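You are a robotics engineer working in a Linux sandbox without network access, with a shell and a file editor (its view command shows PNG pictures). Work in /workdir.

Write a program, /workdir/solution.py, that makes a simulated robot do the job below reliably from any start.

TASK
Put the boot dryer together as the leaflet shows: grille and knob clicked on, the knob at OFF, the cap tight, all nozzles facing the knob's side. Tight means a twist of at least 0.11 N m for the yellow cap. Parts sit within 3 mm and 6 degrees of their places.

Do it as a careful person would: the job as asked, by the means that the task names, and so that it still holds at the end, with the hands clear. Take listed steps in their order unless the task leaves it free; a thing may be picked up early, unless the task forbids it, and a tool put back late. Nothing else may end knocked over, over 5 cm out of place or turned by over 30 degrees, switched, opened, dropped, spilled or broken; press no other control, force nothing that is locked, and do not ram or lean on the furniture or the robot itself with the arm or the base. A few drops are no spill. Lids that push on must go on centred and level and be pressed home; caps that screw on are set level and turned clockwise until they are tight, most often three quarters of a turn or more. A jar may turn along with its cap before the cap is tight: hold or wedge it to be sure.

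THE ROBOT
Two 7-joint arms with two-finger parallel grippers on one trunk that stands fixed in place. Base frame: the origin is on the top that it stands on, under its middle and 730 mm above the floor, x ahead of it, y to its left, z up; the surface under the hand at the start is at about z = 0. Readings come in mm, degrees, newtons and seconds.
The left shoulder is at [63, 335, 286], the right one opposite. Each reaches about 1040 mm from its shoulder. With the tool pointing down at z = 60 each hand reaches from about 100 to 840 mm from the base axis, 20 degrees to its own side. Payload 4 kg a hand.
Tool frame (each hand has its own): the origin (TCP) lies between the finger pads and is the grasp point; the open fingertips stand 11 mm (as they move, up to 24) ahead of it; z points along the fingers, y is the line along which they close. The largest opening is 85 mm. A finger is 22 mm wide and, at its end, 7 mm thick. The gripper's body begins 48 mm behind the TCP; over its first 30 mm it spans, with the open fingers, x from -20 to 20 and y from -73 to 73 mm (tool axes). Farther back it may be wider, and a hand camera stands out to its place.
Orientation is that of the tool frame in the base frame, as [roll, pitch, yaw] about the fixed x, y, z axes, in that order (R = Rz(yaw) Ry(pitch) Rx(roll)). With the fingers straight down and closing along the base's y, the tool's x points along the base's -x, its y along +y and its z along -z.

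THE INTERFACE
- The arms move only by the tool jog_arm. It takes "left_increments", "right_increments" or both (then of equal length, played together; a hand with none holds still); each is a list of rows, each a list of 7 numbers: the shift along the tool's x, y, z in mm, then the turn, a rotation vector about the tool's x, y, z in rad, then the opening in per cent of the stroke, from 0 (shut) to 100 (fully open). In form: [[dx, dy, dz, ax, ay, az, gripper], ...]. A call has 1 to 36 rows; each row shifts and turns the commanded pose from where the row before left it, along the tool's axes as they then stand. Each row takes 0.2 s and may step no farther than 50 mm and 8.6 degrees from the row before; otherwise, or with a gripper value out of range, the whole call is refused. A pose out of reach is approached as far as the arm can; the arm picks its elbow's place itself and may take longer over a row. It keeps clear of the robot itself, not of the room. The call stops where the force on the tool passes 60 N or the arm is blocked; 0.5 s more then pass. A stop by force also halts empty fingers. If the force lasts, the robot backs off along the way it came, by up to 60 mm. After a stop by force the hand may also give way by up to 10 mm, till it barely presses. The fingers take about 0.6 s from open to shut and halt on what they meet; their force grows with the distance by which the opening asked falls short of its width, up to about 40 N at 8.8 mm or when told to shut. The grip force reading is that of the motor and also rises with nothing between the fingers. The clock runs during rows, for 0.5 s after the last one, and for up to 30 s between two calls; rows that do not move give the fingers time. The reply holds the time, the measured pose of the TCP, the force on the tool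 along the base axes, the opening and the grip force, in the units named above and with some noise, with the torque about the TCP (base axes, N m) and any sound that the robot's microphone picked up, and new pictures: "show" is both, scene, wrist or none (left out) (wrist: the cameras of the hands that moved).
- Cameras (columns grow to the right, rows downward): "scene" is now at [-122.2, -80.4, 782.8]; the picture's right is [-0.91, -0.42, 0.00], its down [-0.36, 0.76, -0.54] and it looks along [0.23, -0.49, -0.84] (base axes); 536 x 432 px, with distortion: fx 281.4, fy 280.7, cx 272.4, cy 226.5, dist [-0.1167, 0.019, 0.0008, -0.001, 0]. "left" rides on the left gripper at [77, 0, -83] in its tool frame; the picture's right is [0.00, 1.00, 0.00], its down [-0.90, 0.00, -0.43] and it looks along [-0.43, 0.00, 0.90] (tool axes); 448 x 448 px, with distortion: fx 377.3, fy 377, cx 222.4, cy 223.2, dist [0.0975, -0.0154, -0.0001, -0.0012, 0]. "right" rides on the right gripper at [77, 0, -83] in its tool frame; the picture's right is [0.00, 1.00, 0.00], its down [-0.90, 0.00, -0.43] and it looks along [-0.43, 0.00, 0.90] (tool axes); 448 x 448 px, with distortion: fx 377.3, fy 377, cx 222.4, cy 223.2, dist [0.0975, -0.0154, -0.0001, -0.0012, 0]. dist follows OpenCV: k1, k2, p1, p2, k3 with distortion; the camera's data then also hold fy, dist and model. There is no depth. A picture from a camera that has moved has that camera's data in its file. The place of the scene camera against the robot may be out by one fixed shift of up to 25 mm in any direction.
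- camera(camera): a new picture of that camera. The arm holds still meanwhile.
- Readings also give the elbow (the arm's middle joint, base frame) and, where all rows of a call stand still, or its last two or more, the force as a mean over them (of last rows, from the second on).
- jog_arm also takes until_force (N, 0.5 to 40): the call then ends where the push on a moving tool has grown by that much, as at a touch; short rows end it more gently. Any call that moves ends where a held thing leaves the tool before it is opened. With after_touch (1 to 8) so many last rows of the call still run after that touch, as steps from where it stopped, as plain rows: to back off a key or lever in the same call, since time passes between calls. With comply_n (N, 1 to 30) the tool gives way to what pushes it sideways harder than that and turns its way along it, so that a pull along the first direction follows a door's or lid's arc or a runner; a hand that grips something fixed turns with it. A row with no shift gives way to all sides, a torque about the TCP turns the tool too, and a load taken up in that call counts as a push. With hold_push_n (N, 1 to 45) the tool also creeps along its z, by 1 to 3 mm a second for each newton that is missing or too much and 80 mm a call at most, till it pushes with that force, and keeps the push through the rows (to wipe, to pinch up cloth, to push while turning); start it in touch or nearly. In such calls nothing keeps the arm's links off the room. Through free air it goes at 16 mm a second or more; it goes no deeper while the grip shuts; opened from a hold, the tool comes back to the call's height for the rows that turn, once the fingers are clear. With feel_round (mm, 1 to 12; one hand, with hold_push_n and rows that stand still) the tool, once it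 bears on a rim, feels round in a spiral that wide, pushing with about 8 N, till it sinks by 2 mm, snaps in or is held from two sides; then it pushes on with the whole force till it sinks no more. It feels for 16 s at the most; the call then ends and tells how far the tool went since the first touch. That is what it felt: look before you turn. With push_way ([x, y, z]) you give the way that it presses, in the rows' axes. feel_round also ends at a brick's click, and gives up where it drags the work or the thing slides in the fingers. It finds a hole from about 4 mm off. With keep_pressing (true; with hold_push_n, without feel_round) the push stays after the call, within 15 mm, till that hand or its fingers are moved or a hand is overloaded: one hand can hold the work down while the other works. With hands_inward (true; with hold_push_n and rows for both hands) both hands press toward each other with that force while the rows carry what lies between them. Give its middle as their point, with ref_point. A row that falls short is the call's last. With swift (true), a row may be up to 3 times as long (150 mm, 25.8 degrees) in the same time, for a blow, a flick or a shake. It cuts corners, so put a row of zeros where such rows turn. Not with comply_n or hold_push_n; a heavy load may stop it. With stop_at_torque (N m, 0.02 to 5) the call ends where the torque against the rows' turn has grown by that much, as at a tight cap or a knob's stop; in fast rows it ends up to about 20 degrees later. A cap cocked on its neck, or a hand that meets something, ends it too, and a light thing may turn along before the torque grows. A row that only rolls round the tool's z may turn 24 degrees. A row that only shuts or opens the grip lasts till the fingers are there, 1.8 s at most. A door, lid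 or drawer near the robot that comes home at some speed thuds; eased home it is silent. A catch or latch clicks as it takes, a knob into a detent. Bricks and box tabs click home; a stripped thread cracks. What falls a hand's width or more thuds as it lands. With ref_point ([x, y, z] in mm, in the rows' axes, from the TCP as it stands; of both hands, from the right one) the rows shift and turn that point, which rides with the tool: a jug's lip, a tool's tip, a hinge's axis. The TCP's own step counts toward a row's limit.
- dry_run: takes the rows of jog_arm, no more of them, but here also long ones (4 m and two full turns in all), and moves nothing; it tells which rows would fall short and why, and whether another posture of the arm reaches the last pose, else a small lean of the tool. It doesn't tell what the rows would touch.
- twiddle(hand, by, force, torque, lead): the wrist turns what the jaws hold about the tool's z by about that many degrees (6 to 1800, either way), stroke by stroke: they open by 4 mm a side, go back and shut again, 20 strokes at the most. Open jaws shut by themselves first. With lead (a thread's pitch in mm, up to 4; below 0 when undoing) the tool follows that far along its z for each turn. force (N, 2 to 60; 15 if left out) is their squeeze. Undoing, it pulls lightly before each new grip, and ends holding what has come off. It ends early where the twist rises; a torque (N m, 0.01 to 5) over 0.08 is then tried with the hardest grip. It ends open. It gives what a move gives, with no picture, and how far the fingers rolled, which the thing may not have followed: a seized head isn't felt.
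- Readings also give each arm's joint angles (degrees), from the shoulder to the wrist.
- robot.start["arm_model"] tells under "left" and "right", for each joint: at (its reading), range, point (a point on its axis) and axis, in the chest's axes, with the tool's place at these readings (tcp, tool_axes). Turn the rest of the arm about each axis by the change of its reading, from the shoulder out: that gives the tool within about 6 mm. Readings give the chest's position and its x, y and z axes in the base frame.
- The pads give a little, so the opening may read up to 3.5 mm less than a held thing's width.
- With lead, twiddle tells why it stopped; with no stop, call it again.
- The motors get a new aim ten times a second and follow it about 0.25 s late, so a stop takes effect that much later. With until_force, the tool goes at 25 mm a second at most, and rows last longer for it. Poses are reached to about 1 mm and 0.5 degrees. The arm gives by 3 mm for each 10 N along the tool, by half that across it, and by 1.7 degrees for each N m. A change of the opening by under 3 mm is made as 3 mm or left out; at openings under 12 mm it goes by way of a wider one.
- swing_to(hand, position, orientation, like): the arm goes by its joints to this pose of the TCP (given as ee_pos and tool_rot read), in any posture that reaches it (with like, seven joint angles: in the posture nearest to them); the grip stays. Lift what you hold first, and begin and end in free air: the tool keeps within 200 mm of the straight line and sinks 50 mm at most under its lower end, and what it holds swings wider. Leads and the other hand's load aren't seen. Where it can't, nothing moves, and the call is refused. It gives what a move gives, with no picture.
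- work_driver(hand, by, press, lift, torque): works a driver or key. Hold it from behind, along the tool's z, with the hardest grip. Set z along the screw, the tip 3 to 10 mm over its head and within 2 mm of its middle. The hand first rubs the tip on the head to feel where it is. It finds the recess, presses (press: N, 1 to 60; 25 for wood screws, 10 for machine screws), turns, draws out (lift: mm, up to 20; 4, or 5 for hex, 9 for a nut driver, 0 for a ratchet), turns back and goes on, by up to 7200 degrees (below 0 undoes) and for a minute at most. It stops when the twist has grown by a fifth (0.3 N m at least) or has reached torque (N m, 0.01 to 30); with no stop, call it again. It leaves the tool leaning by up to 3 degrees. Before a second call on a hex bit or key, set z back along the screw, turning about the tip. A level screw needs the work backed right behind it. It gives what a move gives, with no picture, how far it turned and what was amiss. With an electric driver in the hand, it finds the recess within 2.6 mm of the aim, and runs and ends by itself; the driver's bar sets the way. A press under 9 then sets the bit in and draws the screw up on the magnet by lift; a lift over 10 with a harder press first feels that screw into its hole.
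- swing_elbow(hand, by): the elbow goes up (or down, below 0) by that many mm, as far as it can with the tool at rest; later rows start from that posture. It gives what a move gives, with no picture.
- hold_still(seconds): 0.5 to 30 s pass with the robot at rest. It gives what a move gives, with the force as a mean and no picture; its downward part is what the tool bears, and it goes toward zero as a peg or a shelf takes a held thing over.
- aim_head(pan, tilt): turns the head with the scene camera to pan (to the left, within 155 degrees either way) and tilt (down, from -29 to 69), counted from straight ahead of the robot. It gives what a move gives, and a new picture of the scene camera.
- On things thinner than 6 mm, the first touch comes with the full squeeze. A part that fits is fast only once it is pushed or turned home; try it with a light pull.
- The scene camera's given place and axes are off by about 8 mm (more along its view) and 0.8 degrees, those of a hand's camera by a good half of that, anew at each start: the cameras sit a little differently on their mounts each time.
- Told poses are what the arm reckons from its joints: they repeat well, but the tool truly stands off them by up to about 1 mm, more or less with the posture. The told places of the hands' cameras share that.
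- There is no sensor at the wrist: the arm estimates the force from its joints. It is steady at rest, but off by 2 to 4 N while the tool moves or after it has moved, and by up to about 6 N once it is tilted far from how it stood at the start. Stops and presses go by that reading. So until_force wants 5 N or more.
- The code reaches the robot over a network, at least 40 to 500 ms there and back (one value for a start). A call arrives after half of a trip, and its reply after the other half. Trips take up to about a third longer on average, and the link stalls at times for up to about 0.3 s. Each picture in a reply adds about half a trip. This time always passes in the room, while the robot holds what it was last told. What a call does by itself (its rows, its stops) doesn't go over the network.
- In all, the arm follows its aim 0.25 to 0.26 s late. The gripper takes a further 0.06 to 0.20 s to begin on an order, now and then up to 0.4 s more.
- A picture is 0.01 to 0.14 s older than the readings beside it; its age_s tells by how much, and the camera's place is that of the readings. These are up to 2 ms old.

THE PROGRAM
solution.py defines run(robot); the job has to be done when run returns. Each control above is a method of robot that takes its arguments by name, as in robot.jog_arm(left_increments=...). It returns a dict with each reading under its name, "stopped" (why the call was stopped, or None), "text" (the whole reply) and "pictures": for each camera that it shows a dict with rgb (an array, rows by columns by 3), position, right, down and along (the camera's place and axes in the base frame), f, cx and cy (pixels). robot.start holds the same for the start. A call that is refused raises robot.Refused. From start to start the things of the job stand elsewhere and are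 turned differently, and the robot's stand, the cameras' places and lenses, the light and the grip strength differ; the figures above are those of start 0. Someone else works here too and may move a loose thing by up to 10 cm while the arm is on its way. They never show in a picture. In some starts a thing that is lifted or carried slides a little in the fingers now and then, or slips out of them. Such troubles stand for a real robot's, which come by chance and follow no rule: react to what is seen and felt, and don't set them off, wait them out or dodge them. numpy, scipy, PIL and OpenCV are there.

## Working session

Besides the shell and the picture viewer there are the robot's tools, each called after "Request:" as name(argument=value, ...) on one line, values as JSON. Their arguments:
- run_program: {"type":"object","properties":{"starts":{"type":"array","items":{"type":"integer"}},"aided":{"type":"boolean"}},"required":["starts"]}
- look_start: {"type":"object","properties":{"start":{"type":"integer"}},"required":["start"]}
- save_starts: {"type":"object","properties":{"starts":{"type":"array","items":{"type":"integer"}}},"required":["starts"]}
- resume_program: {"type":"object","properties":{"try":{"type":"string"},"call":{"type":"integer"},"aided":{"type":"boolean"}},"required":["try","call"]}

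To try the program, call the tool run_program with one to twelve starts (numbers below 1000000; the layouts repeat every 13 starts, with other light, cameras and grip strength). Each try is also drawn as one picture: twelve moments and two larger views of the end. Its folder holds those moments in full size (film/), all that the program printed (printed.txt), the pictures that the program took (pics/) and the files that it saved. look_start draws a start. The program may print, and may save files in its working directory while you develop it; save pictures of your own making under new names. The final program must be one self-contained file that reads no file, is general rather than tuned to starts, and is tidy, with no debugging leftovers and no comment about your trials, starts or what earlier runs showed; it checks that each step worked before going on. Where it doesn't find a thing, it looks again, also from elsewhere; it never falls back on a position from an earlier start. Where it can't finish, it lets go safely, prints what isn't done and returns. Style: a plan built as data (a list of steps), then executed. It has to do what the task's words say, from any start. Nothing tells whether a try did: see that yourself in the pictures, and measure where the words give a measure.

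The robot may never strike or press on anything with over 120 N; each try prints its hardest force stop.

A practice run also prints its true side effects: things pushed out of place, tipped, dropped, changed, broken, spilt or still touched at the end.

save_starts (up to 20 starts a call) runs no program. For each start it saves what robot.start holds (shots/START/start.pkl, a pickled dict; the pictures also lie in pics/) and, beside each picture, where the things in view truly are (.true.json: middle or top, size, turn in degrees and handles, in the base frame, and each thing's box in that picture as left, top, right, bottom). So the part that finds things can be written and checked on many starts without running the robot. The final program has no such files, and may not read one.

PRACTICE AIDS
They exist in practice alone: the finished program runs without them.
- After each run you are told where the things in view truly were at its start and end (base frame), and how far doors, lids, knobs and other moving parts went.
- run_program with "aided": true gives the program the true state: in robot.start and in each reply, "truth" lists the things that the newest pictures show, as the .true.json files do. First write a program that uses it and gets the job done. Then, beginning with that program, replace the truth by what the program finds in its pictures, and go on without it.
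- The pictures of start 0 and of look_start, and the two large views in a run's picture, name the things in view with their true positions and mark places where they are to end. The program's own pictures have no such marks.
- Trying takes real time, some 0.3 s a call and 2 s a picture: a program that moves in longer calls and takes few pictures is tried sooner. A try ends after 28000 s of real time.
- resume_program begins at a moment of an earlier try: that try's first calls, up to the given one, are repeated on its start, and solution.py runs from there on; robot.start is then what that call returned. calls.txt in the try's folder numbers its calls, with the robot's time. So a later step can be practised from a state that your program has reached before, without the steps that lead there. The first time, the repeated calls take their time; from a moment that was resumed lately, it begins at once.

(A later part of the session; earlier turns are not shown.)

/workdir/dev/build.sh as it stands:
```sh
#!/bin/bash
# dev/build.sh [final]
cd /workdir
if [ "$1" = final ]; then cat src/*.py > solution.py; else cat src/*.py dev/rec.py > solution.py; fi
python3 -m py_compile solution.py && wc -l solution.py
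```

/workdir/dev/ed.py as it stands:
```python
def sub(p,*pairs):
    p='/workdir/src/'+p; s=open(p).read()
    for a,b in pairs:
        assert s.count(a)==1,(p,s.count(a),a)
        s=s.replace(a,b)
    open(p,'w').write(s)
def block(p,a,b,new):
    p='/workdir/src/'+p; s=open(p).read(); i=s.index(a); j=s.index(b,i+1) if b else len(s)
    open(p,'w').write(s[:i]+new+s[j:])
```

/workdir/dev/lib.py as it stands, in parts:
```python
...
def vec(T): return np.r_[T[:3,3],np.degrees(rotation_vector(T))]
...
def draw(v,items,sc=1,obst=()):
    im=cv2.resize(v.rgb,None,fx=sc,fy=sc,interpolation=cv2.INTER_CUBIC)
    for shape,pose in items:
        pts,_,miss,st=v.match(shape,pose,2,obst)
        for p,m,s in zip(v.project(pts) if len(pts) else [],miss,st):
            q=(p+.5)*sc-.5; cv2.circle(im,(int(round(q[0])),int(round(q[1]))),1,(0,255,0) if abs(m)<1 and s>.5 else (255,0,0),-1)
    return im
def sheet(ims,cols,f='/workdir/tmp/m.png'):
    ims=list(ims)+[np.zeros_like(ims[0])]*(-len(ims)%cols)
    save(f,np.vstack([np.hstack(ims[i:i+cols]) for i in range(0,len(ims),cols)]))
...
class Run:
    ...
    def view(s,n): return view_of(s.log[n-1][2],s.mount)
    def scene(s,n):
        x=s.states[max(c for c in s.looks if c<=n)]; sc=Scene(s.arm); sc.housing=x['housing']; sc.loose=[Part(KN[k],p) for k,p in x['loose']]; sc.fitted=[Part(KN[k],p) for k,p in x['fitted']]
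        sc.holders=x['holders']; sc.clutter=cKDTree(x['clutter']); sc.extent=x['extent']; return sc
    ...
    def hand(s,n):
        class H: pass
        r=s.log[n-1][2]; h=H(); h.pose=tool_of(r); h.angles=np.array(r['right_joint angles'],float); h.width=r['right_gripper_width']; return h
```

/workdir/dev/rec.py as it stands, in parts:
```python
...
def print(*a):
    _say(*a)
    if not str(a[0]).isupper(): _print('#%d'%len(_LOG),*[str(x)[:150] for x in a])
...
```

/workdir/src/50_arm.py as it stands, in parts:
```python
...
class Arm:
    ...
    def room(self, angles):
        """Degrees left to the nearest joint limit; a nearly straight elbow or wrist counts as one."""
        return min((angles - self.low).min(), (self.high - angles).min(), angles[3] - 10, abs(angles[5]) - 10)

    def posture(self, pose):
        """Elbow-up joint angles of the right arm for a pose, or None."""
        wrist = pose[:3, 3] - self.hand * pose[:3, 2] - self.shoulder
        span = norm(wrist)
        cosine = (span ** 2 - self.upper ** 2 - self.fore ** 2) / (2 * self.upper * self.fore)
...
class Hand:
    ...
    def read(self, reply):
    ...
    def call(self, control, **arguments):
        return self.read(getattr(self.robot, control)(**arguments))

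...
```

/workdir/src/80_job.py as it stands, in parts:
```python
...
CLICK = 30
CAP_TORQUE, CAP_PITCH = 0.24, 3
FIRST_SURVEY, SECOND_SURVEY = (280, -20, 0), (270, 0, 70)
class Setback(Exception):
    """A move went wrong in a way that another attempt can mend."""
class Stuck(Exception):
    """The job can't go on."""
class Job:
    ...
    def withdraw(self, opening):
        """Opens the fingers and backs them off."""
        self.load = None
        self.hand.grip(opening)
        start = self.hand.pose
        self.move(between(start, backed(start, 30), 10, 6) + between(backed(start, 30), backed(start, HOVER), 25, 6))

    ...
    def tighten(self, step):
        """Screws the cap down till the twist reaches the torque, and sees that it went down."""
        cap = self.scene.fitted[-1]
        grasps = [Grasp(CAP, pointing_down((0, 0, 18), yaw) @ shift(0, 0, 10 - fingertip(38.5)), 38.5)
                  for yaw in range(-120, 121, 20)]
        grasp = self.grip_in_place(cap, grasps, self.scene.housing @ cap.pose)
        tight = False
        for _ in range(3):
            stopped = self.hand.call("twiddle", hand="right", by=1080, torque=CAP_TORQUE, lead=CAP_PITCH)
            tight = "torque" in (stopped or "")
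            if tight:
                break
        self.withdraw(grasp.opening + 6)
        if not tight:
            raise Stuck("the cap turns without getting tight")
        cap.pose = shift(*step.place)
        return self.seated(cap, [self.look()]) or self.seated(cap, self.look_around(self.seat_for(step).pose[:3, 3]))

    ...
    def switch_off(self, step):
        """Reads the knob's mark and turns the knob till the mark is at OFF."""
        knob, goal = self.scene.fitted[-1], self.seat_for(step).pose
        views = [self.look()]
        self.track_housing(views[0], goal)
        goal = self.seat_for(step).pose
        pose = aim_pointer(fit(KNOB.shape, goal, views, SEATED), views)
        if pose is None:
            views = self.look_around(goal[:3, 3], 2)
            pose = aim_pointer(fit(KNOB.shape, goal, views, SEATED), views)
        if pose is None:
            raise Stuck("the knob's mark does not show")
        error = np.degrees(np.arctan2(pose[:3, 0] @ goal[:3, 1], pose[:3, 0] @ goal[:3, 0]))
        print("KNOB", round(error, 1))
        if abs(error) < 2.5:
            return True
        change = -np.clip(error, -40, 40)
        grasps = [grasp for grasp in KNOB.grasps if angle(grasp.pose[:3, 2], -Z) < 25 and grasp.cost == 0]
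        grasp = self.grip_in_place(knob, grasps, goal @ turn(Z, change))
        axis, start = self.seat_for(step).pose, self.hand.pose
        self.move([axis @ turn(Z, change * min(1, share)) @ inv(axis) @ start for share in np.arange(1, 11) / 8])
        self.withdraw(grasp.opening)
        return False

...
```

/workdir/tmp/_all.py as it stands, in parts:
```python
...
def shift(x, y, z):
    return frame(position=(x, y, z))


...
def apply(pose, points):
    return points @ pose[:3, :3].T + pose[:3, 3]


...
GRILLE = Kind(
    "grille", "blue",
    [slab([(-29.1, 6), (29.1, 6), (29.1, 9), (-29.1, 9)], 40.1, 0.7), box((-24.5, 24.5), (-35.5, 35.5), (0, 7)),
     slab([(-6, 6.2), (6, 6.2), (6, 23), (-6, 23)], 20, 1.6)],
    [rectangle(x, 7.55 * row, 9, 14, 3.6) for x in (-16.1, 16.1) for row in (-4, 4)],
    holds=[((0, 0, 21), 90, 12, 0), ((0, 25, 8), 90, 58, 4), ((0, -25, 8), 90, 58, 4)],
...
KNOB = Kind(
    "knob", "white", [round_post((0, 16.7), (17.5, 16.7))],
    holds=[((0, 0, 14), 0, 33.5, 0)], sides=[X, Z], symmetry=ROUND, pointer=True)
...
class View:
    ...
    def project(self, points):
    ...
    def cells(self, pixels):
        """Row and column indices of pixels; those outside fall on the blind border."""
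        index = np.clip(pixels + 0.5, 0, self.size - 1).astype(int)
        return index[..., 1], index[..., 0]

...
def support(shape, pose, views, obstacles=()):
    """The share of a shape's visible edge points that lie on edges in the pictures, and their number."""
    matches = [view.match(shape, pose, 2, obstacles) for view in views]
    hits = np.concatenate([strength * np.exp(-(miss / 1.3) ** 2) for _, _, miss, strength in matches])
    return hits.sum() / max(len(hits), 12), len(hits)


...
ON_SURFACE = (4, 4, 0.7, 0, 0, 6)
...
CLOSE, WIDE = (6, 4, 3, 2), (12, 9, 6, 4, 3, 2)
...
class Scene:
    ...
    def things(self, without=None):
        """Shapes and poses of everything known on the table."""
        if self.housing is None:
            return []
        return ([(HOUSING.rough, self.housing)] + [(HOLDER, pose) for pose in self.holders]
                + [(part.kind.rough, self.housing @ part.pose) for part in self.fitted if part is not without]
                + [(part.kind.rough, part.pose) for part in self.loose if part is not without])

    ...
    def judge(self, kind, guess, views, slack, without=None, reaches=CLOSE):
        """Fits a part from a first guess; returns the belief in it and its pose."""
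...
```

```bash
cd /workdir; cat > tmp/e.py <<'E'
exec(open('/workdir/dev/ed.py').read())
sub('50_arm.py',('''        """Degrees left to the nearest joint limit; a nearly straight elbow or wrist counts as one."""
        return min((angles - self.low).min(), (self.high - angles).min(), angles[3] - 10, abs(angles[5]) - 10)
''','''        """Degrees left to the nearest joint limit; a nearly straight elbow or wrist counts as one.

        The elbow's bend is the same in every posture, so it can go closer to its limit than the rest.
        """
        above = (self.high - angles) * (1, 1, 1, 3, 1, 1, 1)
        return min((angles - self.low).min(), above.min(), angles[3] - 10, abs(angles[5]) - 10)
'''))
block('80_job.py','        tight = False\n','        cap.pose = shift(*step.place)','''        wound, tight = 0, False
        while not tight and wound < 3 * CAP_TURN:
            stopped = self.hand.call("twiddle", hand="right", by=1.5 * CAP_TURN, torque=CAP_TORQUE, lead=CAP_PITCH)
            wound += max(self.hand.reply.get("fingers rolled", 0), 60)
            tight = "torque" in (stopped or "")
        askew = wound < 0.75 * CAP_TURN
        if askew:
            self.hand.call("twiddle", hand="right", by=-wound - 180, lead=-CAP_PITCH)
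        self.withdraw(grasp.opening + 6)
        if askew:
            raise Setback("the cap jammed before it was down")
        if not tight:
            raise Stuck("the cap turns without getting tight")
''')
sub('80_job.py',('CAP_TORQUE, CAP_PITCH = 0.24, 3','CAP_TORQUE, CAP_PITCH, CAP_TURN = 0.24, 3, 660'),
('if abs(error) < 2.5:','if abs(error) < 2:'))
E
python3 tmp/e.py; dev/build.sh
```

```text
1750 solution.py
```

Request:
run_program(starts=[37,35,36,38,26,27,28,29,30,31,32,33])

```text
start 37: the program ran to its end; ended at 903 s after 433 calls; force stops 0; side effects: none; picture: runs/020_start37/film.png
truly, at the start (base frame, mm): fan housing middle [210.0, -481.0, 38.0], turned 92.0 degrees; air duct middle [276.0, -858.0, 51.0], turned 91.0 degrees; air duct middle [196.0, -859.0, 51.0], turned 91.0 degrees; air duct middle [275.0, -786.0, 51.0], turned 91.0 degrees; air duct middle [195.0, -787.0, 51.0], turned 91.0 degrees; air duct middle [274.0, -714.0, 51.0], turned 91.0 degrees; air duct middle [194.0, -715.0, 51.0], turned 91.0 degrees; orange boot nozzle middle [278.0, -247.0, 56.0], turned 103.0 degrees; blue shoe nozzle middle [241.0, -186.0, 59.0], turned 103.0 degrees; orange boot nozzle middle [248.0, -115.0, 56.0], turned 103.0 degrees; blue shoe nozzle middle [211.0, -53.0, 59.0], turned 103.0 degrees; white filter middle [368.0, -771.0, 8.0], turned 89.0 degrees; green scent capsule middle [408.0, -289.0, 21.0], turned 104.0 degrees; blue grille middle [377.0, -645.0, 12.0], turned 86.0 degrees; yellow cap middle [406.0, -172.0, 13.0], turned 114.0 degrees; timer knob middle [340.0, -49.0, 9.0], turned 140.0 degrees
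truly, at the end (base frame, mm): fan housing middle [211.0, -482.0, 38.0], turned 92.0 degrees; air duct middle [171.0, -607.0, 160.0], turned 2.0 degrees; air duct middle [162.0, -359.0, 160.0], turned 92.0 degrees; air duct middle [170.0, -608.0, 90.0], turned 92.0 degrees; air duct middle [168.0, -528.0, 90.0], turned 92.0 degrees; air duct middle [164.0, -438.0, 90.0], turned 93.0 degrees; air duct middle [161.0, -359.0, 90.0], turned -178.0 degrees; blue shoe nozzle middle [168.0, -528.0, 168.0], turned 92.0 degrees; orange boot nozzle middle [185.0, -358.0, 235.0], turned 93.0 degrees; blue shoe nozzle middle [164.0, -438.0, 168.0], turned 93.0 degrees; blue grille middle [252.0, -570.0, 71.0], turned 92.0 degrees; yellow cap middle [248.0, -465.0, 78.0], turned 44.0 degrees; timer knob middle [245.0, -375.0, 76.0], turned 93.0 degrees; red side board middle [390.0, 170.0, 43.0], turned 90.0 degrees; red side board middle [336.0, 170.0, 43.0], turned 90.0 degrees; divider middle [282.0, 170.0, 43.0], turned 90.0 degrees
#432 The boot dryer is put together.
calls 433 cpu 72

start 35: the program ran to its end; ended at 1016 s after 466 calls; force stops 0; side effects: none; picture: runs/020_start35/film.png
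truly, at the start (base frame, mm): fan housing middle [180.0, -581.0, 38.0], turned 96.0 degrees; air duct middle [219.0, -983.0, 51.0], turned 92.0 degrees; air duct middle [139.0, -985.0, 51.0], turned 92.0 degrees; air duct middle [217.0, -911.0, 51.0], turned 92.0 degrees; air duct middle [137.0, -913.0, 51.0], turned 92.0 degrees; air duct middle [214.0, -839.0, 51.0], turned 92.0 degrees; air duct middle [134.0, -841.0, 51.0], turned 92.0 degrees; orange boot nozzle middle [254.0, -353.0, 56.0], turned 106.0 degrees; blue shoe nozzle middle [214.0, -294.0, 59.0], turned 106.0 degrees; orange boot nozzle middle [217.0, -222.0, 56.0], turned 106.0 degrees; blue shoe nozzle middle [176.0, -163.0, 59.0], turned 106.0 degrees; white filter middle [355.0, -931.0, 8.0], turned 76.0 degrees; green scent capsule middle [379.0, -345.0, 21.0], turned 109.0 degrees; blue grille middle [380.0, -712.0, 12.0], turned 59.0 degrees; yellow cap middle [402.0, -232.0, 13.0], turned 106.0 degrees; timer knob middle [387.0, -149.0, 9.0], turned 161.0 degrees
truly, at the end (base frame, mm): fan housing middle [181.0, -581.0, 38.0], turned 97.0 degrees; air duct middle [150.0, -711.0, 160.0], turned 96.0 degrees; air duct middle [121.0, -463.0, 160.0], turned 96.0 degrees; air duct middle [150.0, -711.0, 90.0], turned 96.0 degrees; air duct middle [141.0, -631.0, 90.0], turned 97.0 degrees; air duct middle [131.0, -541.0, 90.0], turned 96.0 degrees; air duct middle [121.0, -462.0, 90.0], turned 96.0 degrees; orange boot nozzle middle [173.0, -708.0, 235.0], turned 96.0 degrees; blue shoe nozzle middle [142.0, -632.0, 168.0], turned 97.0 degrees; orange boot nozzle middle [144.0, -460.0, 235.0], turned 96.0 degrees; blue shoe nozzle middle [131.0, -541.0, 168.0], turned 96.0 degrees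; blue grille middle [229.0, -666.0, 71.0], turned 97.0 degrees; yellow cap middle [217.0, -562.0, 78.0], turned 38.0 degrees; timer knob middle [206.0, -472.0, 75.0], turned 96.0 degrees; red side board middle [390.0, 70.0, 43.0], turned 90.0 degrees; red side board middle [336.0, 70.0, 43.0], turned 90.0 degrees
#90 Trying again to put the capsule in the neck: the capsule slipped out of the fingers.
#464 The boot dryer is put together.
calls 466 cpu 93

start 36: the program ran to its end; ended at 918 s after 440 calls; force stops 0; side effects: none; picture: runs/020_start36/film.png
truly, at the start (base frame, mm): fan housing middle [208.0, -573.0, 38.0], turned 104.0 degrees; air duct middle [241.0, -1000.0, 51.0], turned 79.0 degrees; air duct middle [162.0, -986.0, 51.0], turned 79.0 degrees; air duct middle [254.0, -930.0, 51.0], turned 79.0 degrees; air duct middle [176.0, -915.0, 51.0], turned 79.0 degrees; air duct middle [267.0, -859.0, 51.0], turned 79.0 degrees; air duct middle [189.0, -844.0, 51.0], turned 79.0 degrees; orange boot nozzle middle [279.0, -326.0, 56.0], turned 97.0 degrees; blue shoe nozzle middle [249.0, -261.0, 59.0], turned 97.0 degrees; orange boot nozzle middle [264.0, -191.0, 56.0], turned 97.0 degrees; blue shoe nozzle middle [233.0, -126.0, 59.0], turned 97.0 degrees; white filter middle [389.0, -988.0, 8.0], turned 85.0 degrees; green scent capsule middle [413.0, -427.0, 21.0], turned 126.0 degrees; blue grille middle [384.0, -850.0, 12.0], turned 113.0 degrees; yellow cap middle [381.0, -321.0, 13.0], turned 72.0 degrees; timer knob middle [345.0, -124.0, 9.0], turned 144.0 degrees
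truly, at the end (base frame, mm): fan housing middle [208.0, -573.0, 38.0], turned 104.0 degrees; air duct middle [195.0, -705.0, 160.0], turned 104.0 degrees; air duct middle [135.0, -462.0, 160.0], turned 104.0 degrees; air duct middle [195.0, -705.0, 90.0], turned 104.0 degrees; air duct middle [176.0, -627.0, 90.0], turned 104.0 degrees; air duct middle [154.0, -540.0, 90.0], turned 104.0 degrees; air duct middle [135.0, -462.0, 90.0], turned 104.0 degrees; orange boot nozzle middle [217.0, -699.0, 235.0], turned 104.0 degrees; blue shoe nozzle middle [176.0, -627.0, 168.0], turned 104.0 degrees; orange boot nozzle middle [158.0, -456.0, 235.0], turned 104.0 degrees; blue shoe nozzle middle [154.0, -541.0, 168.0], turned 104.0 degrees; blue grille middle [267.0, -651.0, 71.0], turned 104.0 degrees; yellow cap middle [242.0, -549.0, 78.0], turned 26.0 degrees; timer knob middle [220.0, -462.0, 75.0], turned 104.0 degrees; red side board middle [390.0, 70.0, 43.0], turned 90.0 degrees; red side board middle [336.0, 70.0, 43.0], turned 90.0 degrees
#439 The boot dryer is put together.
calls 440 cpu 76

start 38: the simulator could not run this start; take another

start 26: the program ran to its end; ended at 1044 s after 447 calls; force stops 0; side effects: none; picture: runs/020_start26/film.png
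truly, at the start (base frame, mm): fan housing middle [219.0, -591.0, 38.0], turned 109.0 degrees; air duct middle [282.0, -1003.0, 51.0], turned 88.0 degrees; air duct middle [202.0, -1001.0, 51.0], turned 88.0 degrees; air duct middle [284.0, -931.0, 51.0], turned 88.0 degrees; air duct middle [204.0, -929.0, 51.0], turned 88.0 degrees; air duct middle [286.0, -859.0, 51.0], turned 88.0 degrees; air duct middle [206.0, -857.0, 51.0], turned 88.0 degrees; orange boot nozzle middle [191.0, -306.0, 56.0], turned 85.0 degrees; blue shoe nozzle middle [175.0, -236.0, 59.0], turned 85.0 degrees; orange boot nozzle middle [204.0, -170.0, 56.0], turned 85.0 degrees; blue shoe nozzle middle [187.0, -100.0, 59.0], turned 85.0 degrees; white filter middle [402.0, -953.0, 8.0], turned 96.0 degrees; green scent capsule middle [410.0, -394.0, 21.0], turned 61.0 degrees; blue grille middle [387.0, -855.0, 12.0], turned 97.0 degrees; yellow cap middle [286.0, -350.0, 13.0], turned 116.0 degrees; timer knob middle [293.0, -214.0, 9.0], turned 169.0 degrees
truly, at the end (base frame, mm): fan housing middle [219.0, -591.0, 38.0], turned 109.0 degrees; air duct middle [219.0, -724.0, 160.0], turned 109.0 degrees; air duct middle [136.0, -488.0, 160.0], turned 110.0 degrees; air duct middle [219.0, -724.0, 90.0], turned 109.0 degrees; air duct middle [192.0, -648.0, 90.0], turned 109.0 degrees; air duct middle [162.0, -564.0, 90.0], turned 109.0 degrees; air duct middle [136.0, -488.0, 90.0], turned 109.0 degrees; orange boot nozzle middle [241.0, -717.0, 235.0], turned 109.0 degrees; blue shoe nozzle middle [191.0, -648.0, 168.0], turned 109.0 degrees; orange boot nozzle middle [158.0, -480.0, 235.0], turned 110.0 degrees; blue shoe nozzle middle [162.0, -564.0, 168.0], turned 109.0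 degrees; blue grille middle [285.0, -664.0, 71.0], turned 110.0 degrees; yellow cap middle [250.0, -565.0, 78.0], turned 62.0 degrees; timer knob middle [221.0, -480.0, 75.0], turned 109.0 degrees; red side board middle [390.0, 70.0, 43.0], turned 90.0 degrees; red side board middle [336.0, 70.0, 43.0], turned 90.0 degrees
#157 Trying again to set the knob on the shaft: the knob was not where it had been seen.
#445 The boot dryer is put together.
calls 447 cpu 90

start 27: the program ran to its end; ended at 839 s after 422 calls; force stops 0; side effects: none; picture: runs/020_start27/film.png
truly, at the start (base frame, mm): fan housing middle [212.0, -505.0, 38.0], turned 87.0 degrees; air duct middle [230.0, -875.0, 51.0], turned 95.0 degrees; air duct middle [151.0, -882.0, 51.0], turned 95.0 degrees; air duct middle [224.0, -803.0, 51.0], turned 95.0 degrees; air duct middle [144.0, -810.0, 51.0], turned 95.0 degrees; air duct middle [217.0, -731.0, 51.0], turned 95.0 degrees; air duct middle [137.0, -738.0, 51.0], turned 95.0 degrees; orange boot nozzle middle [208.0, -216.0, 56.0], turned 109.0 degrees; blue shoe nozzle middle [165.0, -159.0, 59.0], turned 109.0 degrees; orange boot nozzle middle [164.0, -88.0, 56.0], turned 109.0 degrees; blue shoe nozzle middle [120.0, -31.0, 59.0], turned 109.0 degrees; green scent capsule middle [420.0, -315.0, 21.0], turned 116.0 degrees; blue grille middle [385.0, -686.0, 12.0], turned 74.0 degrees; yellow cap middle [275.0, -136.0, 13.0], turned 80.0 degrees; timer knob middle [353.0, -100.0, 9.0], turned 129.0 degrees; red side board middle [390.0, 170.0, 43.0], turned 90.0 degrees
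truly, at the end (base frame, mm): fan housing middle [212.0, -505.0, 38.0], turned 87.0 degrees; air duct middle [175.0, -378.0, 160.0], turned 87.0 degrees; air duct middle [160.0, -628.0, 160.0], turned -3.0 degrees; air duct middle [165.0, -548.0, 90.0], turned 87.0 degrees; air duct middle [160.0, -628.0, 90.0], turned 87.0 degrees; air duct middle [175.0, -378.0, 90.0], turned 177.0 degrees; air duct middle [170.0, -458.0, 90.0], turned 87.0 degrees; orange boot nozzle middle [183.0, -630.0, 235.0], turned 87.0 degrees; orange boot nozzle middle [199.0, -379.0, 235.0], turned 87.0 degrees; blue shoe nozzle middle [170.0, -458.0, 168.0], turned 87.0 degrees; blue grille middle [245.0, -597.0, 71.0], turned 87.0 degrees; yellow cap middle [251.0, -492.0, 78.0], turned -12.0 degrees; timer knob middle [256.0, -403.0, 75.0], turned 87.0 degrees; red side board middle [390.0, 170.0, 43.0], turned 90.0 degrees; red side board middle [336.0, 170.0, 43.0], turned 90.0 degrees; divider middle [282.0, 170.0, 43.0], turned 90.0 degrees
#421 The boot dryer is put together.
calls 422 cpu 86

start 28: the simulator could not run this start; take another

start 29: the program ran to its end; ended at 926 s after 442 calls; force stops 0; side effects: none; picture: runs/020_start29/film.png
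truly, at the start (base frame, mm): fan housing middle [214.0, -599.0, 38.0], turned 75.0 degrees; air duct middle [236.0, -994.0, 51.0], turned 91.0 degrees; air duct middle [156.0, -995.0, 51.0], turned 91.0 degrees; air duct middle [236.0, -922.0, 51.0], turned 91.0 degrees; air duct middle [156.0, -923.0, 51.0], turned 91.0 degrees; air duct middle [235.0, -850.0, 51.0], turned 91.0 degrees; air duct middle [155.0, -851.0, 51.0], turned 91.0 degrees; orange boot nozzle middle [190.0, -335.0, 56.0], turned 74.0 degrees; blue shoe nozzle middle [187.0, -263.0, 59.0], turned 74.0 degrees; orange boot nozzle middle [228.0, -204.0, 56.0], turned 74.0 degrees; blue shoe nozzle middle [224.0, -132.0, 59.0], turned 74.0 degrees; white filter middle [370.0, -988.0, 8.0], turned 102.0 degrees; green scent capsule middle [322.0, -326.0, 21.0], turned 112.0 degrees; blue grille middle [346.0, -848.0, 12.0], turned 89.0 degrees; yellow cap middle [382.0, -247.0, 13.0], turned 96.0 degrees; timer knob middle [340.0, -187.0, 9.0], turned 116.0 degrees
truly, at the end (base frame, mm): fan housing middle [213.0, -599.0, 38.0], turned 75.0 degrees; air duct middle [202.0, -467.0, 160.0], turned 75.0 degrees; air duct middle [138.0, -709.0, 160.0], turned 75.0 degrees; air duct middle [138.0, -708.0, 90.0], turned 75.0 degrees; air duct middle [159.0, -631.0, 90.0], turned 75.0 degrees; air duct middle [202.0, -467.0, 90.0], turned 165.0 degrees; air duct middle [182.0, -544.0, 90.0], turned 75.0 degrees; orange boot nozzle middle [160.0, -715.0, 235.0], turned 75.0 degrees; blue shoe nozzle middle [158.0, -631.0, 168.0], turned 75.0 degrees; orange boot nozzle middle [224.0, -473.0, 235.0], turned 75.0 degrees; blue shoe nozzle middle [181.0, -544.0, 168.0], turned 75.0 degrees;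 blue grille middle [227.0, -696.0, 71.0], turned 76.0 degrees; yellow cap middle [254.0, -595.0, 78.0], turned 24.0 degrees; timer knob middle [277.0, -508.0, 75.0], turned 76.0 degrees; red side board middle [390.0, 70.0, 43.0], turned 90.0 degrees; red side board middle [336.0, 70.0, 43.0], turned 90.0 degrees
#440 The boot dryer is put together.
calls 442 cpu 112

start 30: the program ran to its end; ended at 838 s after 415 calls; force stops 0; side effects: none; picture: runs/020_start30/film.png
truly, at the start (base frame, mm): fan housing middle [212.0, -582.0, 38.0], turned 100.0 degrees; air duct middle [270.0, -961.0, 51.0], turned 108.0 degrees; air duct middle [194.0, -985.0, 51.0], turned 108.0 degrees; air duct middle [248.0, -892.0, 51.0], turned 108.0 degrees; air duct middle [172.0, -916.0, 51.0], turned 108.0 degrees; air duct middle [226.0, -824.0, 51.0], turned 108.0 degrees; air duct middle [150.0, -848.0, 51.0], turned 108.0 degrees; orange boot nozzle middle [230.0, -354.0, 56.0], turned 95.0 degrees; blue shoe nozzle middle [200.0, -288.0, 59.0], turned 95.0 degrees; orange boot nozzle middle [217.0, -218.0, 56.0], turned 95.0 degrees; blue shoe nozzle middle [188.0, -153.0, 59.0], turned 95.0 degrees; green scent capsule middle [368.0, -389.0, 21.0], turned 94.0 degrees; blue grille middle [389.0, -795.0, 12.0], turned 65.0 degrees; yellow cap middle [309.0, -267.0, 13.0], turned 60.0 degrees; timer knob middle [295.0, -171.0, 9.0], turned 161.0 degrees; red side board middle [390.0, 70.0, 43.0], turned 90.0 degrees
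truly, at the end (base frame, mm): fan housing middle [213.0, -581.0, 38.0], turned 100.0 degrees; air duct middle [147.0, -465.0, 160.0], turned 10.0 degrees; air duct middle [189.0, -711.0, 160.0], turned 100.0 degrees; air duct middle [176.0, -632.0, 90.0], turned 100.0 degrees; air duct middle [190.0, -711.0, 90.0], turned 100.0 degrees; air duct middle [147.0, -465.0, 90.0], turned 100.0 degrees; air duct middle [161.0, -544.0, 90.0], turned 100.0 degrees; orange boot nozzle middle [212.0, -707.0, 235.0], turned 100.0 degrees; blue shoe nozzle middle [176.0, -632.0, 168.0], turned 100.0 degrees; orange boot nozzle middle [169.0, -461.0, 235.0], turned 100.0 degrees; blue shoe nozzle middle [161.0, -544.0, 168.0], turned 100.0 degrees; blue grille middle [265.0, -663.0, 71.0], turned 100.0 degrees; yellow cap middle [248.0, -560.0, 78.0], turned -4.0 degrees; timer knob middle [232.0, -471.0, 75.0], turned 99.0 degrees; red side board middle [390.0, 70.0, 43.0], turned 90.0 degrees; red side board middle [336.0, 70.0, 43.0], turned 90.0 degrees
#53 Trying again to set the grille over the filter: the grille had shifted.
#413 The boot dryer is put together.
calls 415 cpu 89

start 31: the program ran to its end; ended at 881 s after 435 calls; force stops 0; side effects: none; picture: runs/020_start31/film.png
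truly, at the start (base frame, mm): fan housing middle [194.0, -614.0, 38.0], turned 92.0 degrees; air duct middle [267.0, -998.0, 51.0], turned 95.0 degrees; air duct middle [188.0, -1005.0, 51.0], turned 95.0 degrees; air duct middle [261.0, -926.0, 51.0], turned 95.0 degrees; air duct middle [181.0, -933.0, 51.0], turned 95.0 degrees; air duct middle [255.0, -854.0, 51.0], turned 95.0 degrees; air duct middle [175.0, -861.0, 51.0], turned 95.0 degrees; orange boot nozzle middle [212.0, -368.0, 56.0], turned 96.0 degrees; blue shoe nozzle middle [182.0, -303.0, 59.0], turned 96.0 degrees; orange boot nozzle middle [197.0, -233.0, 56.0], turned 96.0 degrees; blue shoe nozzle middle [167.0, -168.0, 59.0], turned 96.0 degrees; white filter middle [372.0, -938.0, 8.0], turned 84.0 degrees; green scent capsule middle [325.0, -415.0, 21.0], turned 117.0 degrees; yellow cap middle [301.0, -288.0, 13.0], turned 94.0 degrees; timer knob middle [351.0, -172.0, 9.0], turned 147.0 degrees; red side board middle [390.0, 70.0, 43.0], turned 90.0 degrees
truly, at the end (base frame, mm): fan housing middle [194.0, -613.0, 38.0], turned 92.0 degrees; air duct middle [154.0, -740.0, 160.0], turned 92.0 degrees; air duct middle [145.0, -490.0, 160.0], turned 92.0 degrees; air duct middle [154.0, -740.0, 90.0], turned 92.0 degrees; air duct middle [151.0, -660.0, 90.0], turned 91.0 degrees; air duct middle [147.0, -570.0, 90.0], turned 92.0 degrees; air duct middle [145.0, -490.0, 90.0], turned 92.0 degrees; orange boot nozzle middle [177.0, -740.0, 235.0], turned 92.0 degrees; blue shoe nozzle middle [151.0, -660.0, 168.0], turned 91.0 degrees; orange boot nozzle middle [167.0, -489.0, 235.0], turned 92.0 degrees; blue shoe nozzle middle [147.0, -570.0, 168.0], turned 92.0 degrees;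 blue grille middle [235.0, -702.0, 71.0], turned 92.0 degrees; yellow cap middle [232.0, -597.0, 78.0], turned 24.0 degrees; timer knob middle [228.0, -507.0, 75.0], turned 92.0 degrees; red side board middle [390.0, 70.0, 43.0], turned 90.0 degrees; red side board middle [336.0, 70.0, 43.0], turned 90.0 degrees
#433 The boot dryer is put together.
calls 435 cpu 81

start 32: the program ran to its end; ended at 853 s after 423 calls; force stops 0; side effects: none; picture: runs/020_start32/film.png
truly, at the start (base frame, mm): fan housing middle [196.0, -613.0, 38.0], turned 95.0 degrees; air duct middle [186.0, -1009.0, 51.0], turned 90.0 degrees; air duct middle [106.0, -1009.0, 51.0], turned 90.0 degrees; air duct middle [185.0, -937.0, 51.0], turned 90.0 degrees; air duct middle [105.0, -937.0, 51.0], turned 90.0 degrees; air duct middle [185.0, -865.0, 51.0], turned 90.0 degrees; air duct middle [105.0, -865.0, 51.0], turned 90.0 degrees; orange boot nozzle middle [194.0, -341.0, 56.0], turned 65.0 degrees; blue shoe nozzle middle [202.0, -269.0, 59.0], turned 65.0 degrees; orange boot nozzle middle [252.0, -218.0, 56.0], turned 65.0 degrees; blue shoe nozzle middle [260.0, -147.0, 59.0], turned 65.0 degrees; white filter middle [306.0, -884.0, 8.0], turned 103.0 degrees; green scent capsule middle [373.0, -353.0, 21.0], turned 66.0 degrees; blue grille middle [402.0, -759.0, 12.0], turned 91.0 degrees; yellow cap middle [359.0, -244.0, 13.0], turned 118.0 degrees; timer knob middle [396.0, -168.0, 9.0], turned 125.0 degrees
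truly, at the end (base frame, mm): fan housing middle [196.0, -612.0, 38.0], turned 95.0 degrees; air duct middle [162.0, -740.0, 160.0], turned 95.0 degrees; air duct middle [142.0, -492.0, 160.0], turned 94.0 degrees; air duct middle [156.0, -661.0, 90.0], turned 95.0 degrees; air duct middle [162.0, -740.0, 90.0], turned 95.0 degrees; air duct middle [148.0, -571.0, 90.0], turned 94.0 degrees; air duct middle [142.0, -491.0, 90.0], turned 95.0 degrees; orange boot nozzle middle [185.0, -738.0, 235.0], turned 95.0 degrees; blue shoe nozzle middle [155.0, -661.0, 168.0], turned 95.0 degrees; orange boot nozzle middle [165.0, -490.0, 235.0], turned 94.0 degrees; blue shoe nozzle middle [148.0, -570.0, 168.0], turned 95.0 degrees; blue grille middle [241.0, -699.0, 71.0], turned 95.0 degrees; yellow cap middle [233.0, -594.0, 78.0], turned 50.0 degrees; timer knob middle [226.0, -504.0, 75.0], turned 94.0 degrees; red side board middle [390.0, 70.0, 43.0], turned 90.0 degrees; red side board middle [336.0, 70.0, 43.0], turned 90.0 degrees
#422 The boot dryer is put together.
calls 423 cpu 92

start 33: the program ran to its end; ended at 624 s after 280 calls; force stops 0; side effects: none; picture: runs/020_start33/film.png
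truly, at the start (base frame, mm): fan housing middle [233.0, -482.0, 38.0], turned 85.0 degrees; air duct middle [284.0, -845.0, 51.0], turned 102.0 degrees; air duct middle [206.0, -861.0, 51.0], turned 102.0 degrees; air duct middle [269.0, -774.0, 51.0], turned 102.0 degrees; air duct middle [191.0, -790.0, 51.0], turned 102.0 degrees; air duct middle [255.0, -704.0, 51.0], turned 102.0 degrees; air duct middle [176.0, -720.0, 51.0], turned 102.0 degrees; orange boot nozzle middle [199.0, -245.0, 56.0], turned 93.0 degrees; blue shoe nozzle middle [172.0, -178.0, 59.0], turned 93.0 degrees; orange boot nozzle middle [192.0, -109.0, 56.0], turned 93.0 degrees; blue shoe nozzle middle [166.0, -42.0, 59.0], turned 93.0 degrees; white filter middle [406.0, -878.0, 8.0], turned 89.0 degrees; green scent capsule middle [381.0, -351.0, 21.0], turned 106.0 degrees; blue grille middle [375.0, -748.0, 12.0], turned 90.0 degrees; yellow cap middle [336.0, -252.0, 13.0], turned 123.0 degrees; timer knob middle [274.0, -32.0, 9.0], turned 163.0 degrees
truly, at the end (base frame, mm): fan housing middle [233.0, -481.0, 38.0], turned 85.0 degrees; air duct middle [206.0, -861.0, 51.0], turned 102.0 degrees; air duct middle [191.0, -790.0, 51.0], turned 102.0 degrees; air duct middle [176.0, -720.0, 51.0], turned 102.0 degrees; orange boot nozzle middle [199.0, -245.0, 56.0], turned 93.0 degrees; blue shoe nozzle middle [172.0, -178.0, 59.0], turned 93.0 degrees; orange boot nozzle middle [192.0, -109.0, 56.0], turned 93.0 degrees; blue shoe nozzle middle [166.0, -42.0, 59.0], turned 93.0 degrees; blue grille middle [263.0, -574.0, 71.0], turned 85.0 degrees; yellow cap middle [272.0, -469.0, 78.0], turned 72.0 degrees; timer knob middle [274.0, -32.0, 9.0], turned 163.0 degrees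; nozzle holder middle [171.0, -144.0, 13.0], turned 93.0 degrees; red side board middle [390.0, 170.0, 43.0], turned 90.0 degrees; red side board middle [336.0, 170.0, 43.0], turned 90.0 degrees; divider middle [282.0, 170.0, 43.0], turned 90.0 degrees; divider middle [228.0, 170.0, 43.0], turned 90.0 degrees
#158 Trying again to set the knob on the shaft: the knob was not where it had been seen.
#175 Trying again to set the knob on the shaft: the knob was not where it had been seen.
#194 Trying again to set the knob on the shaft: the knob was not where it had been seen.
#210 Trying again to set the knob on the shaft: the knob was not where it had been seen.
#227 Trying again to set the knob on the shaft: the knob was not where it had been seen.
#242 Trying again to set the knob on the shaft: the knob was not where it had been seen.
#261 Trying again to set the knob on the shaft: the knob was not where it had been seen.
#278 Trying again to set the knob on the shaft: the knob was not where it had been seen.
#278 Could not set the knob on the shaft: it did not work after several attempts.
#278 Not done: set the knob on the shaft; click the knob on; turn the knob to OFF; plug a duct onto column 4; plug a duct onto column 3; plug a duct onto column 2; p
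calls 280 cpu 88
```

```bash
cd /workdir; sed -n '/set the knob/,/#177/p' runs/020_start33/notes.txt | head -20; sed -n '/set the knob/,/> put/p' runs/020_start26/notes.txt; sed -n '/set the grille/,/> put/p' runs/020_start30/notes.txt; sed -n '/put the capsule/,/set the cap/p' runs/020_start35/notes.txt
cat > tmp/t.py <<'E'
exec(open('/workdir/dev/lib.py').read())
ims=[]
for name,n,kind in [('020_start33',158,KNOB),('020_start33',175,KNOB),('020_start26',157,KNOB),('020_start30',53,GRILLE)]:
    R=Run(name); v=R.view(n); S=R.scene(n); p=[x for x in S.loose if x.kind is kind][0]
    sc,pose=S.judge(kind,p.pose,[v],ON_SURFACE,p,WIDE)
    print(name,sc,support(kind.shape,pose,[v],S.things(p)),v.hsv[v.cells(v.project(apply(pose,kind.core)))], vec(pose))
    ims.append(draw(v,[(kind.shape,pose)],1.4))
sheet(ims,2)
E
python3 tmp/t.py
```

```text
#148 t=326 > carry_out set the knob on the shaft
#148 t=326 > pick knob knob
#150 t=347    locate True 0.91 [273.9, -30.7, 0.6, 0.0, 0.0, 72.9] d [1.2 0.3]
#156 t=356    locate False 0.11 [273.9, -30.7, 0.6, 0.0, 0.0, 72.9] d [0. 0.]
#158 t=360 Trying again to set the knob on the shaft: the knob was not where it had been seen.
#158 t=360 > search knob
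#159 t=361 > look_around 
#165 t=374    found knob [273.1, -30.7, -0.9, -0.0, 0.0, 72.3] 0.88
#165 t=374 > pick knob knob
#167 t=383    locate True 0.90 [273.5, -30.7, 0.1, -0.0, 0.0, 73.2] d [1.1 0.9]
#173 t=391    locate False 0.11 [273.5, -30.7, 0.1, -0.0, 0.0, 73.2] d [0. 0.]
#175 t=395 Trying again to set the knob on the shaft: the knob was not where it had been seen.
#175 t=395 > search knob
#176 t=396 > look_around 
#182 t=409    found knob [273.0, -30.6, -0.8, -0.0, 0.0, 72.9] 0.86
#182 t=409 > pick knob knob
#182 t=409 > unwind 
#186 t=425    locate True 0.90 [273.3, -30.8, 0.0, -0.0, 0.0, 73.3] d [0.9 0.4]
#192 t=434    locate False 0.11 [273.3, -30.8, 0.0, -0.0, 0.0, 73.3] d [0. 0.]
#194 t=437 Trying again to set the knob on the shaft: the knob was not where it had been seen.
#150 t=408 > carry_out set the knob on the shaft
#150 t=408 > pick knob knob
#152 t=417    locate True 0.89 [293.4, -213.7, 1.0, 0.0, 0.0, 79.2] d [1.4 0.1]
#155 t=423    locate False 0.33 [293.4, -213.7, 1.0, 0.0, 0.0, 79.2] d [0. 0.]
#157 t=428 Trying again to set the knob on the shaft: the knob was not where it had been seen.
#157 t=428 > search knob
#158 t=429 > look_around 
#164 t=446    found knob [292.8, -213.3, -0.9, 0.0, 0.0, 79.2] 0.75
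#164 t=446 > pick knob knob
#164 t=446 > unwind 
#168 t=459    locate True 0.86 [293.2, -213.6, 0.3, 0.0, 0.0, 79.2] d [1.3 0. ]
#172 t=467    locate True 0.51 [293.8, -213.8, 1.1, 0.0, 0.0, 79.1] d [1.1 0.1]
#174 t=471 > put  
#51 t=121 > carry_out set the grille over the filter
#51 t=121 > pick grille grille
#53 t=125    locate True 0.84 [388.6, -793.4, 0.3, 0.0, 0.0, 154.8] d [11.5  0. ]
#53 t=125 Trying again to set the grille over the filter: the grille had shifted.
#53 t=125 > pick grille grille
#55 t=129    locate True 0.84 [388.6, -793.3, -0.0, 0.0, 0.0, 154.6] d [0.3 0.2]
#61 t=138    locate True 0.81 [389.2, -793.8, 0.6, 0.0, 0.0, 154.7] d [0.9 0.1]
#63 t=141 > put  
#77 t=190 > carry_out put the capsule in the neck
#77 t=190 > pick capsule capsule
#77 t=190 > unwind 
#81 t=201    locate True 0.89 [378.4, -345.7, 0.5, -0.0, -0.0, 0.0] d [0.7 0. ]
#87 t=211    locate True 0.87 [378.4, -346.0, 0.6, -0.0, -0.0, 0.0] d [0.3 0. ]
#89 t=215 > put  
#90 t=217 jog_arm z 129.0 row 7: the held thing left the tool 
#90 t=217 Trying again to put the capsule in the neck: the capsule slipped out of the fingers.
#90 t=217 > search capsule
#91 t=219 > look_around 
#97 t=236    found capsule [359.1, -419.3, 10.5, 102.1, 47.4, -107.4] 0.94
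#97 t=236 > pick capsule capsule
#97 t=236 > unwind 
#101 t=260    locate True 0.91 [360.0, -418.7, 10.6, 102.5, 47.1, -107.7] d [1.  0.5]
#107 t=270    locate True 0.86 [359.6, -418.0, 11.2, 103.5, 48.3, -106.0] d [1.  1.7]
#109 t=274 > put  
#114 t=285    load capsule 0.21->0.85 [-1.3, -0.2, -0.7, -0.6, 0.5, 0.1]
#114 t=285    housing [-0.6, -0.8, -0.3, -0.0, -0.0, -0.2]
#118 t=290    load capsule 0.59->0.72 [-0.4, 0.0, 0.1, -0.6, 0.0, 0.0]
#118 t=290    housing [-0.1, 0.4, 0.5, 0.0, 0.0, -0.0]
#120 t=297 jog_arm z 100.7 row 21: the force on the tool changed by as much as was asked 
#123 t=302 SEATED capsule 1.0 [ 0.7 -0.3 -0.4] 0.3
#123 t=302 > carry_out set the cap on the neckTraceback (most recent call last):
  File "/workdir/tmp/t.py", line 4, in <module>
    R=Run(name); v=R.view(n); S=R.scene(n); p=[x for x in S.loose if x.kind is kind][0]
                   ~~~~~~^^^
  File "<string>", line 38, in view
  File "<string>", line 8, in view_of
KeyError: 'right'
```

View /workdir/tmp/m.png

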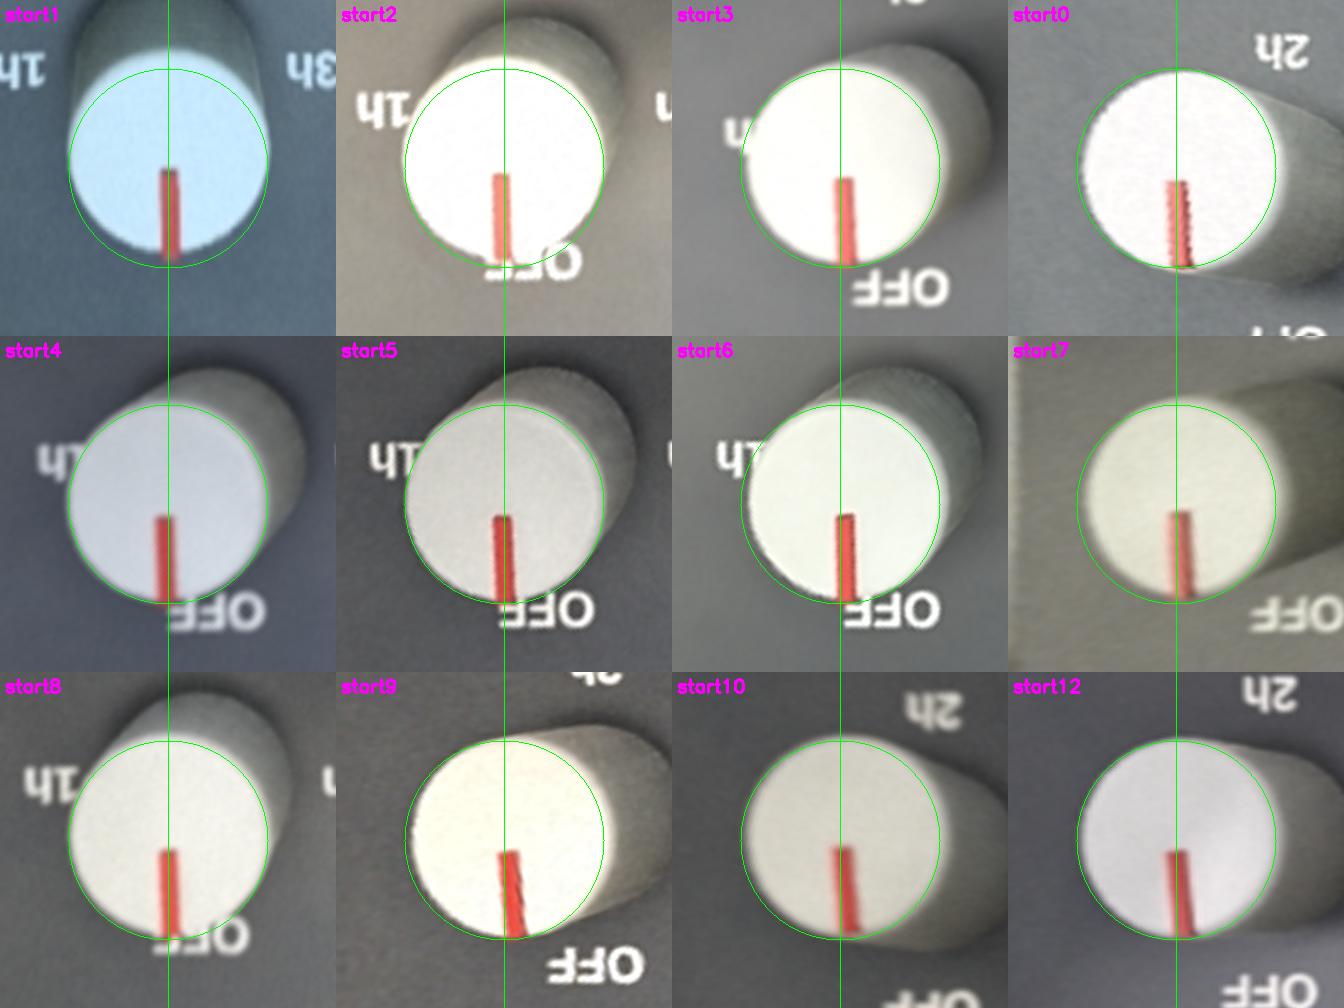

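```bash
cd /workdir; cat > tmp/t.py <<'E'
exec(open('/workdir/dev/lib.py').read())
ims=[]
for name,n,kind in [('020_start33',150,KNOB),('020_start33',156,KNOB),('020_start26',155,KNOB),('020_start26',172,KNOB),('020_start30',53,GRILLE),('020_start30',3,GRILLE)]:
    R=Run(name); 
    if n==3: n=R.looks[1]
    v=R.view(n); S=R.scene(max(n,40)); p=[x for x in S.loose if x.kind is kind][0]
    sc,pose=S.judge(kind,p.pose,[v],ON_SURFACE,p,WIDE)
    print(name,sc,support(kind.shape,pose,[v],S.things(p)),v.hsv[v.cells(v.project(apply(pose,kind.core)))][:,1:].T, vec(pose))
    ims.append(draw(v,[(kind.shape,p.pose)],1))
sheet(ims,3)
E
python3 tmp/t.py; grep "found grille" runs/020_start30/notes.txt
```

```text
020_start33 0.9022097293296025 (np.float64(0.9022097293296025), 43) [[0.03 0.09 0.02 0.03 0.02 0.03 0.03 0.03]
 [1.39 1.3  0.88 1.36 1.32 1.37 1.36 1.36]] [273.88 -30.74   0.56   0.     0.    73.15]
020_start33 0.1096428109013958 (np.float64(0.7236425519492122), 42) [[0.04 0.01 0.02 0.01 0.02 0.03 0.03 0.01]
 [0.64 0.73 0.68 0.7  0.71 0.72 0.77 0.7 ]] [274.58 -30.83   1.46   0.     0.    72.88]
020_start26 0.33065931287043604 (np.float64(0.7274504883149592), 42) [[0.08 0.03 0.05 0.01 0.01 0.02 0.03 0.01]
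 [0.67 0.83 0.75 0.96 0.89 0.88 0.89 0.96]] [ 293.82 -213.72    1.25    0.      0.     79.16]
020_start26 0.5113373555123897 (np.float64(0.6749653092763543), 42) [[0.08 0.02 0.06 0.01 0.02 0.   0.01 0.01]
 [0.69 1.01 0.76 0.83 1.02 0.98 1.07 0.83]] [ 293.76 -213.76    1.14    0.      0.     79.21]
020_start30 0.5798806599379837 (np.float64(0.5798806599379837), 116) [[0.57 0.13 0.7  0.51 0.56 0.57 0.56 0.56]
 [1.14 0.42 0.54 1.21 0.69 1.14 0.71 0.69]] [ 383.69 -803.78    0.51   -0.      0.    154.83]
020_start30 0.6648319891619577 (np.float64(0.6648319891619577), 111) [[0.55 0.39 0.58 0.43 0.57 0.54 0.56 0.57]
 [1.2  0.68 0.98 0.76 0.94 1.16 0.95 0.94]] [ 385.09 -800.23    0.25   -0.      0.    154.7 ]
#24 t=59    found grille [383.2, -803.6, 0.8, -0.0, -0.0, 154.8] 0.61
```

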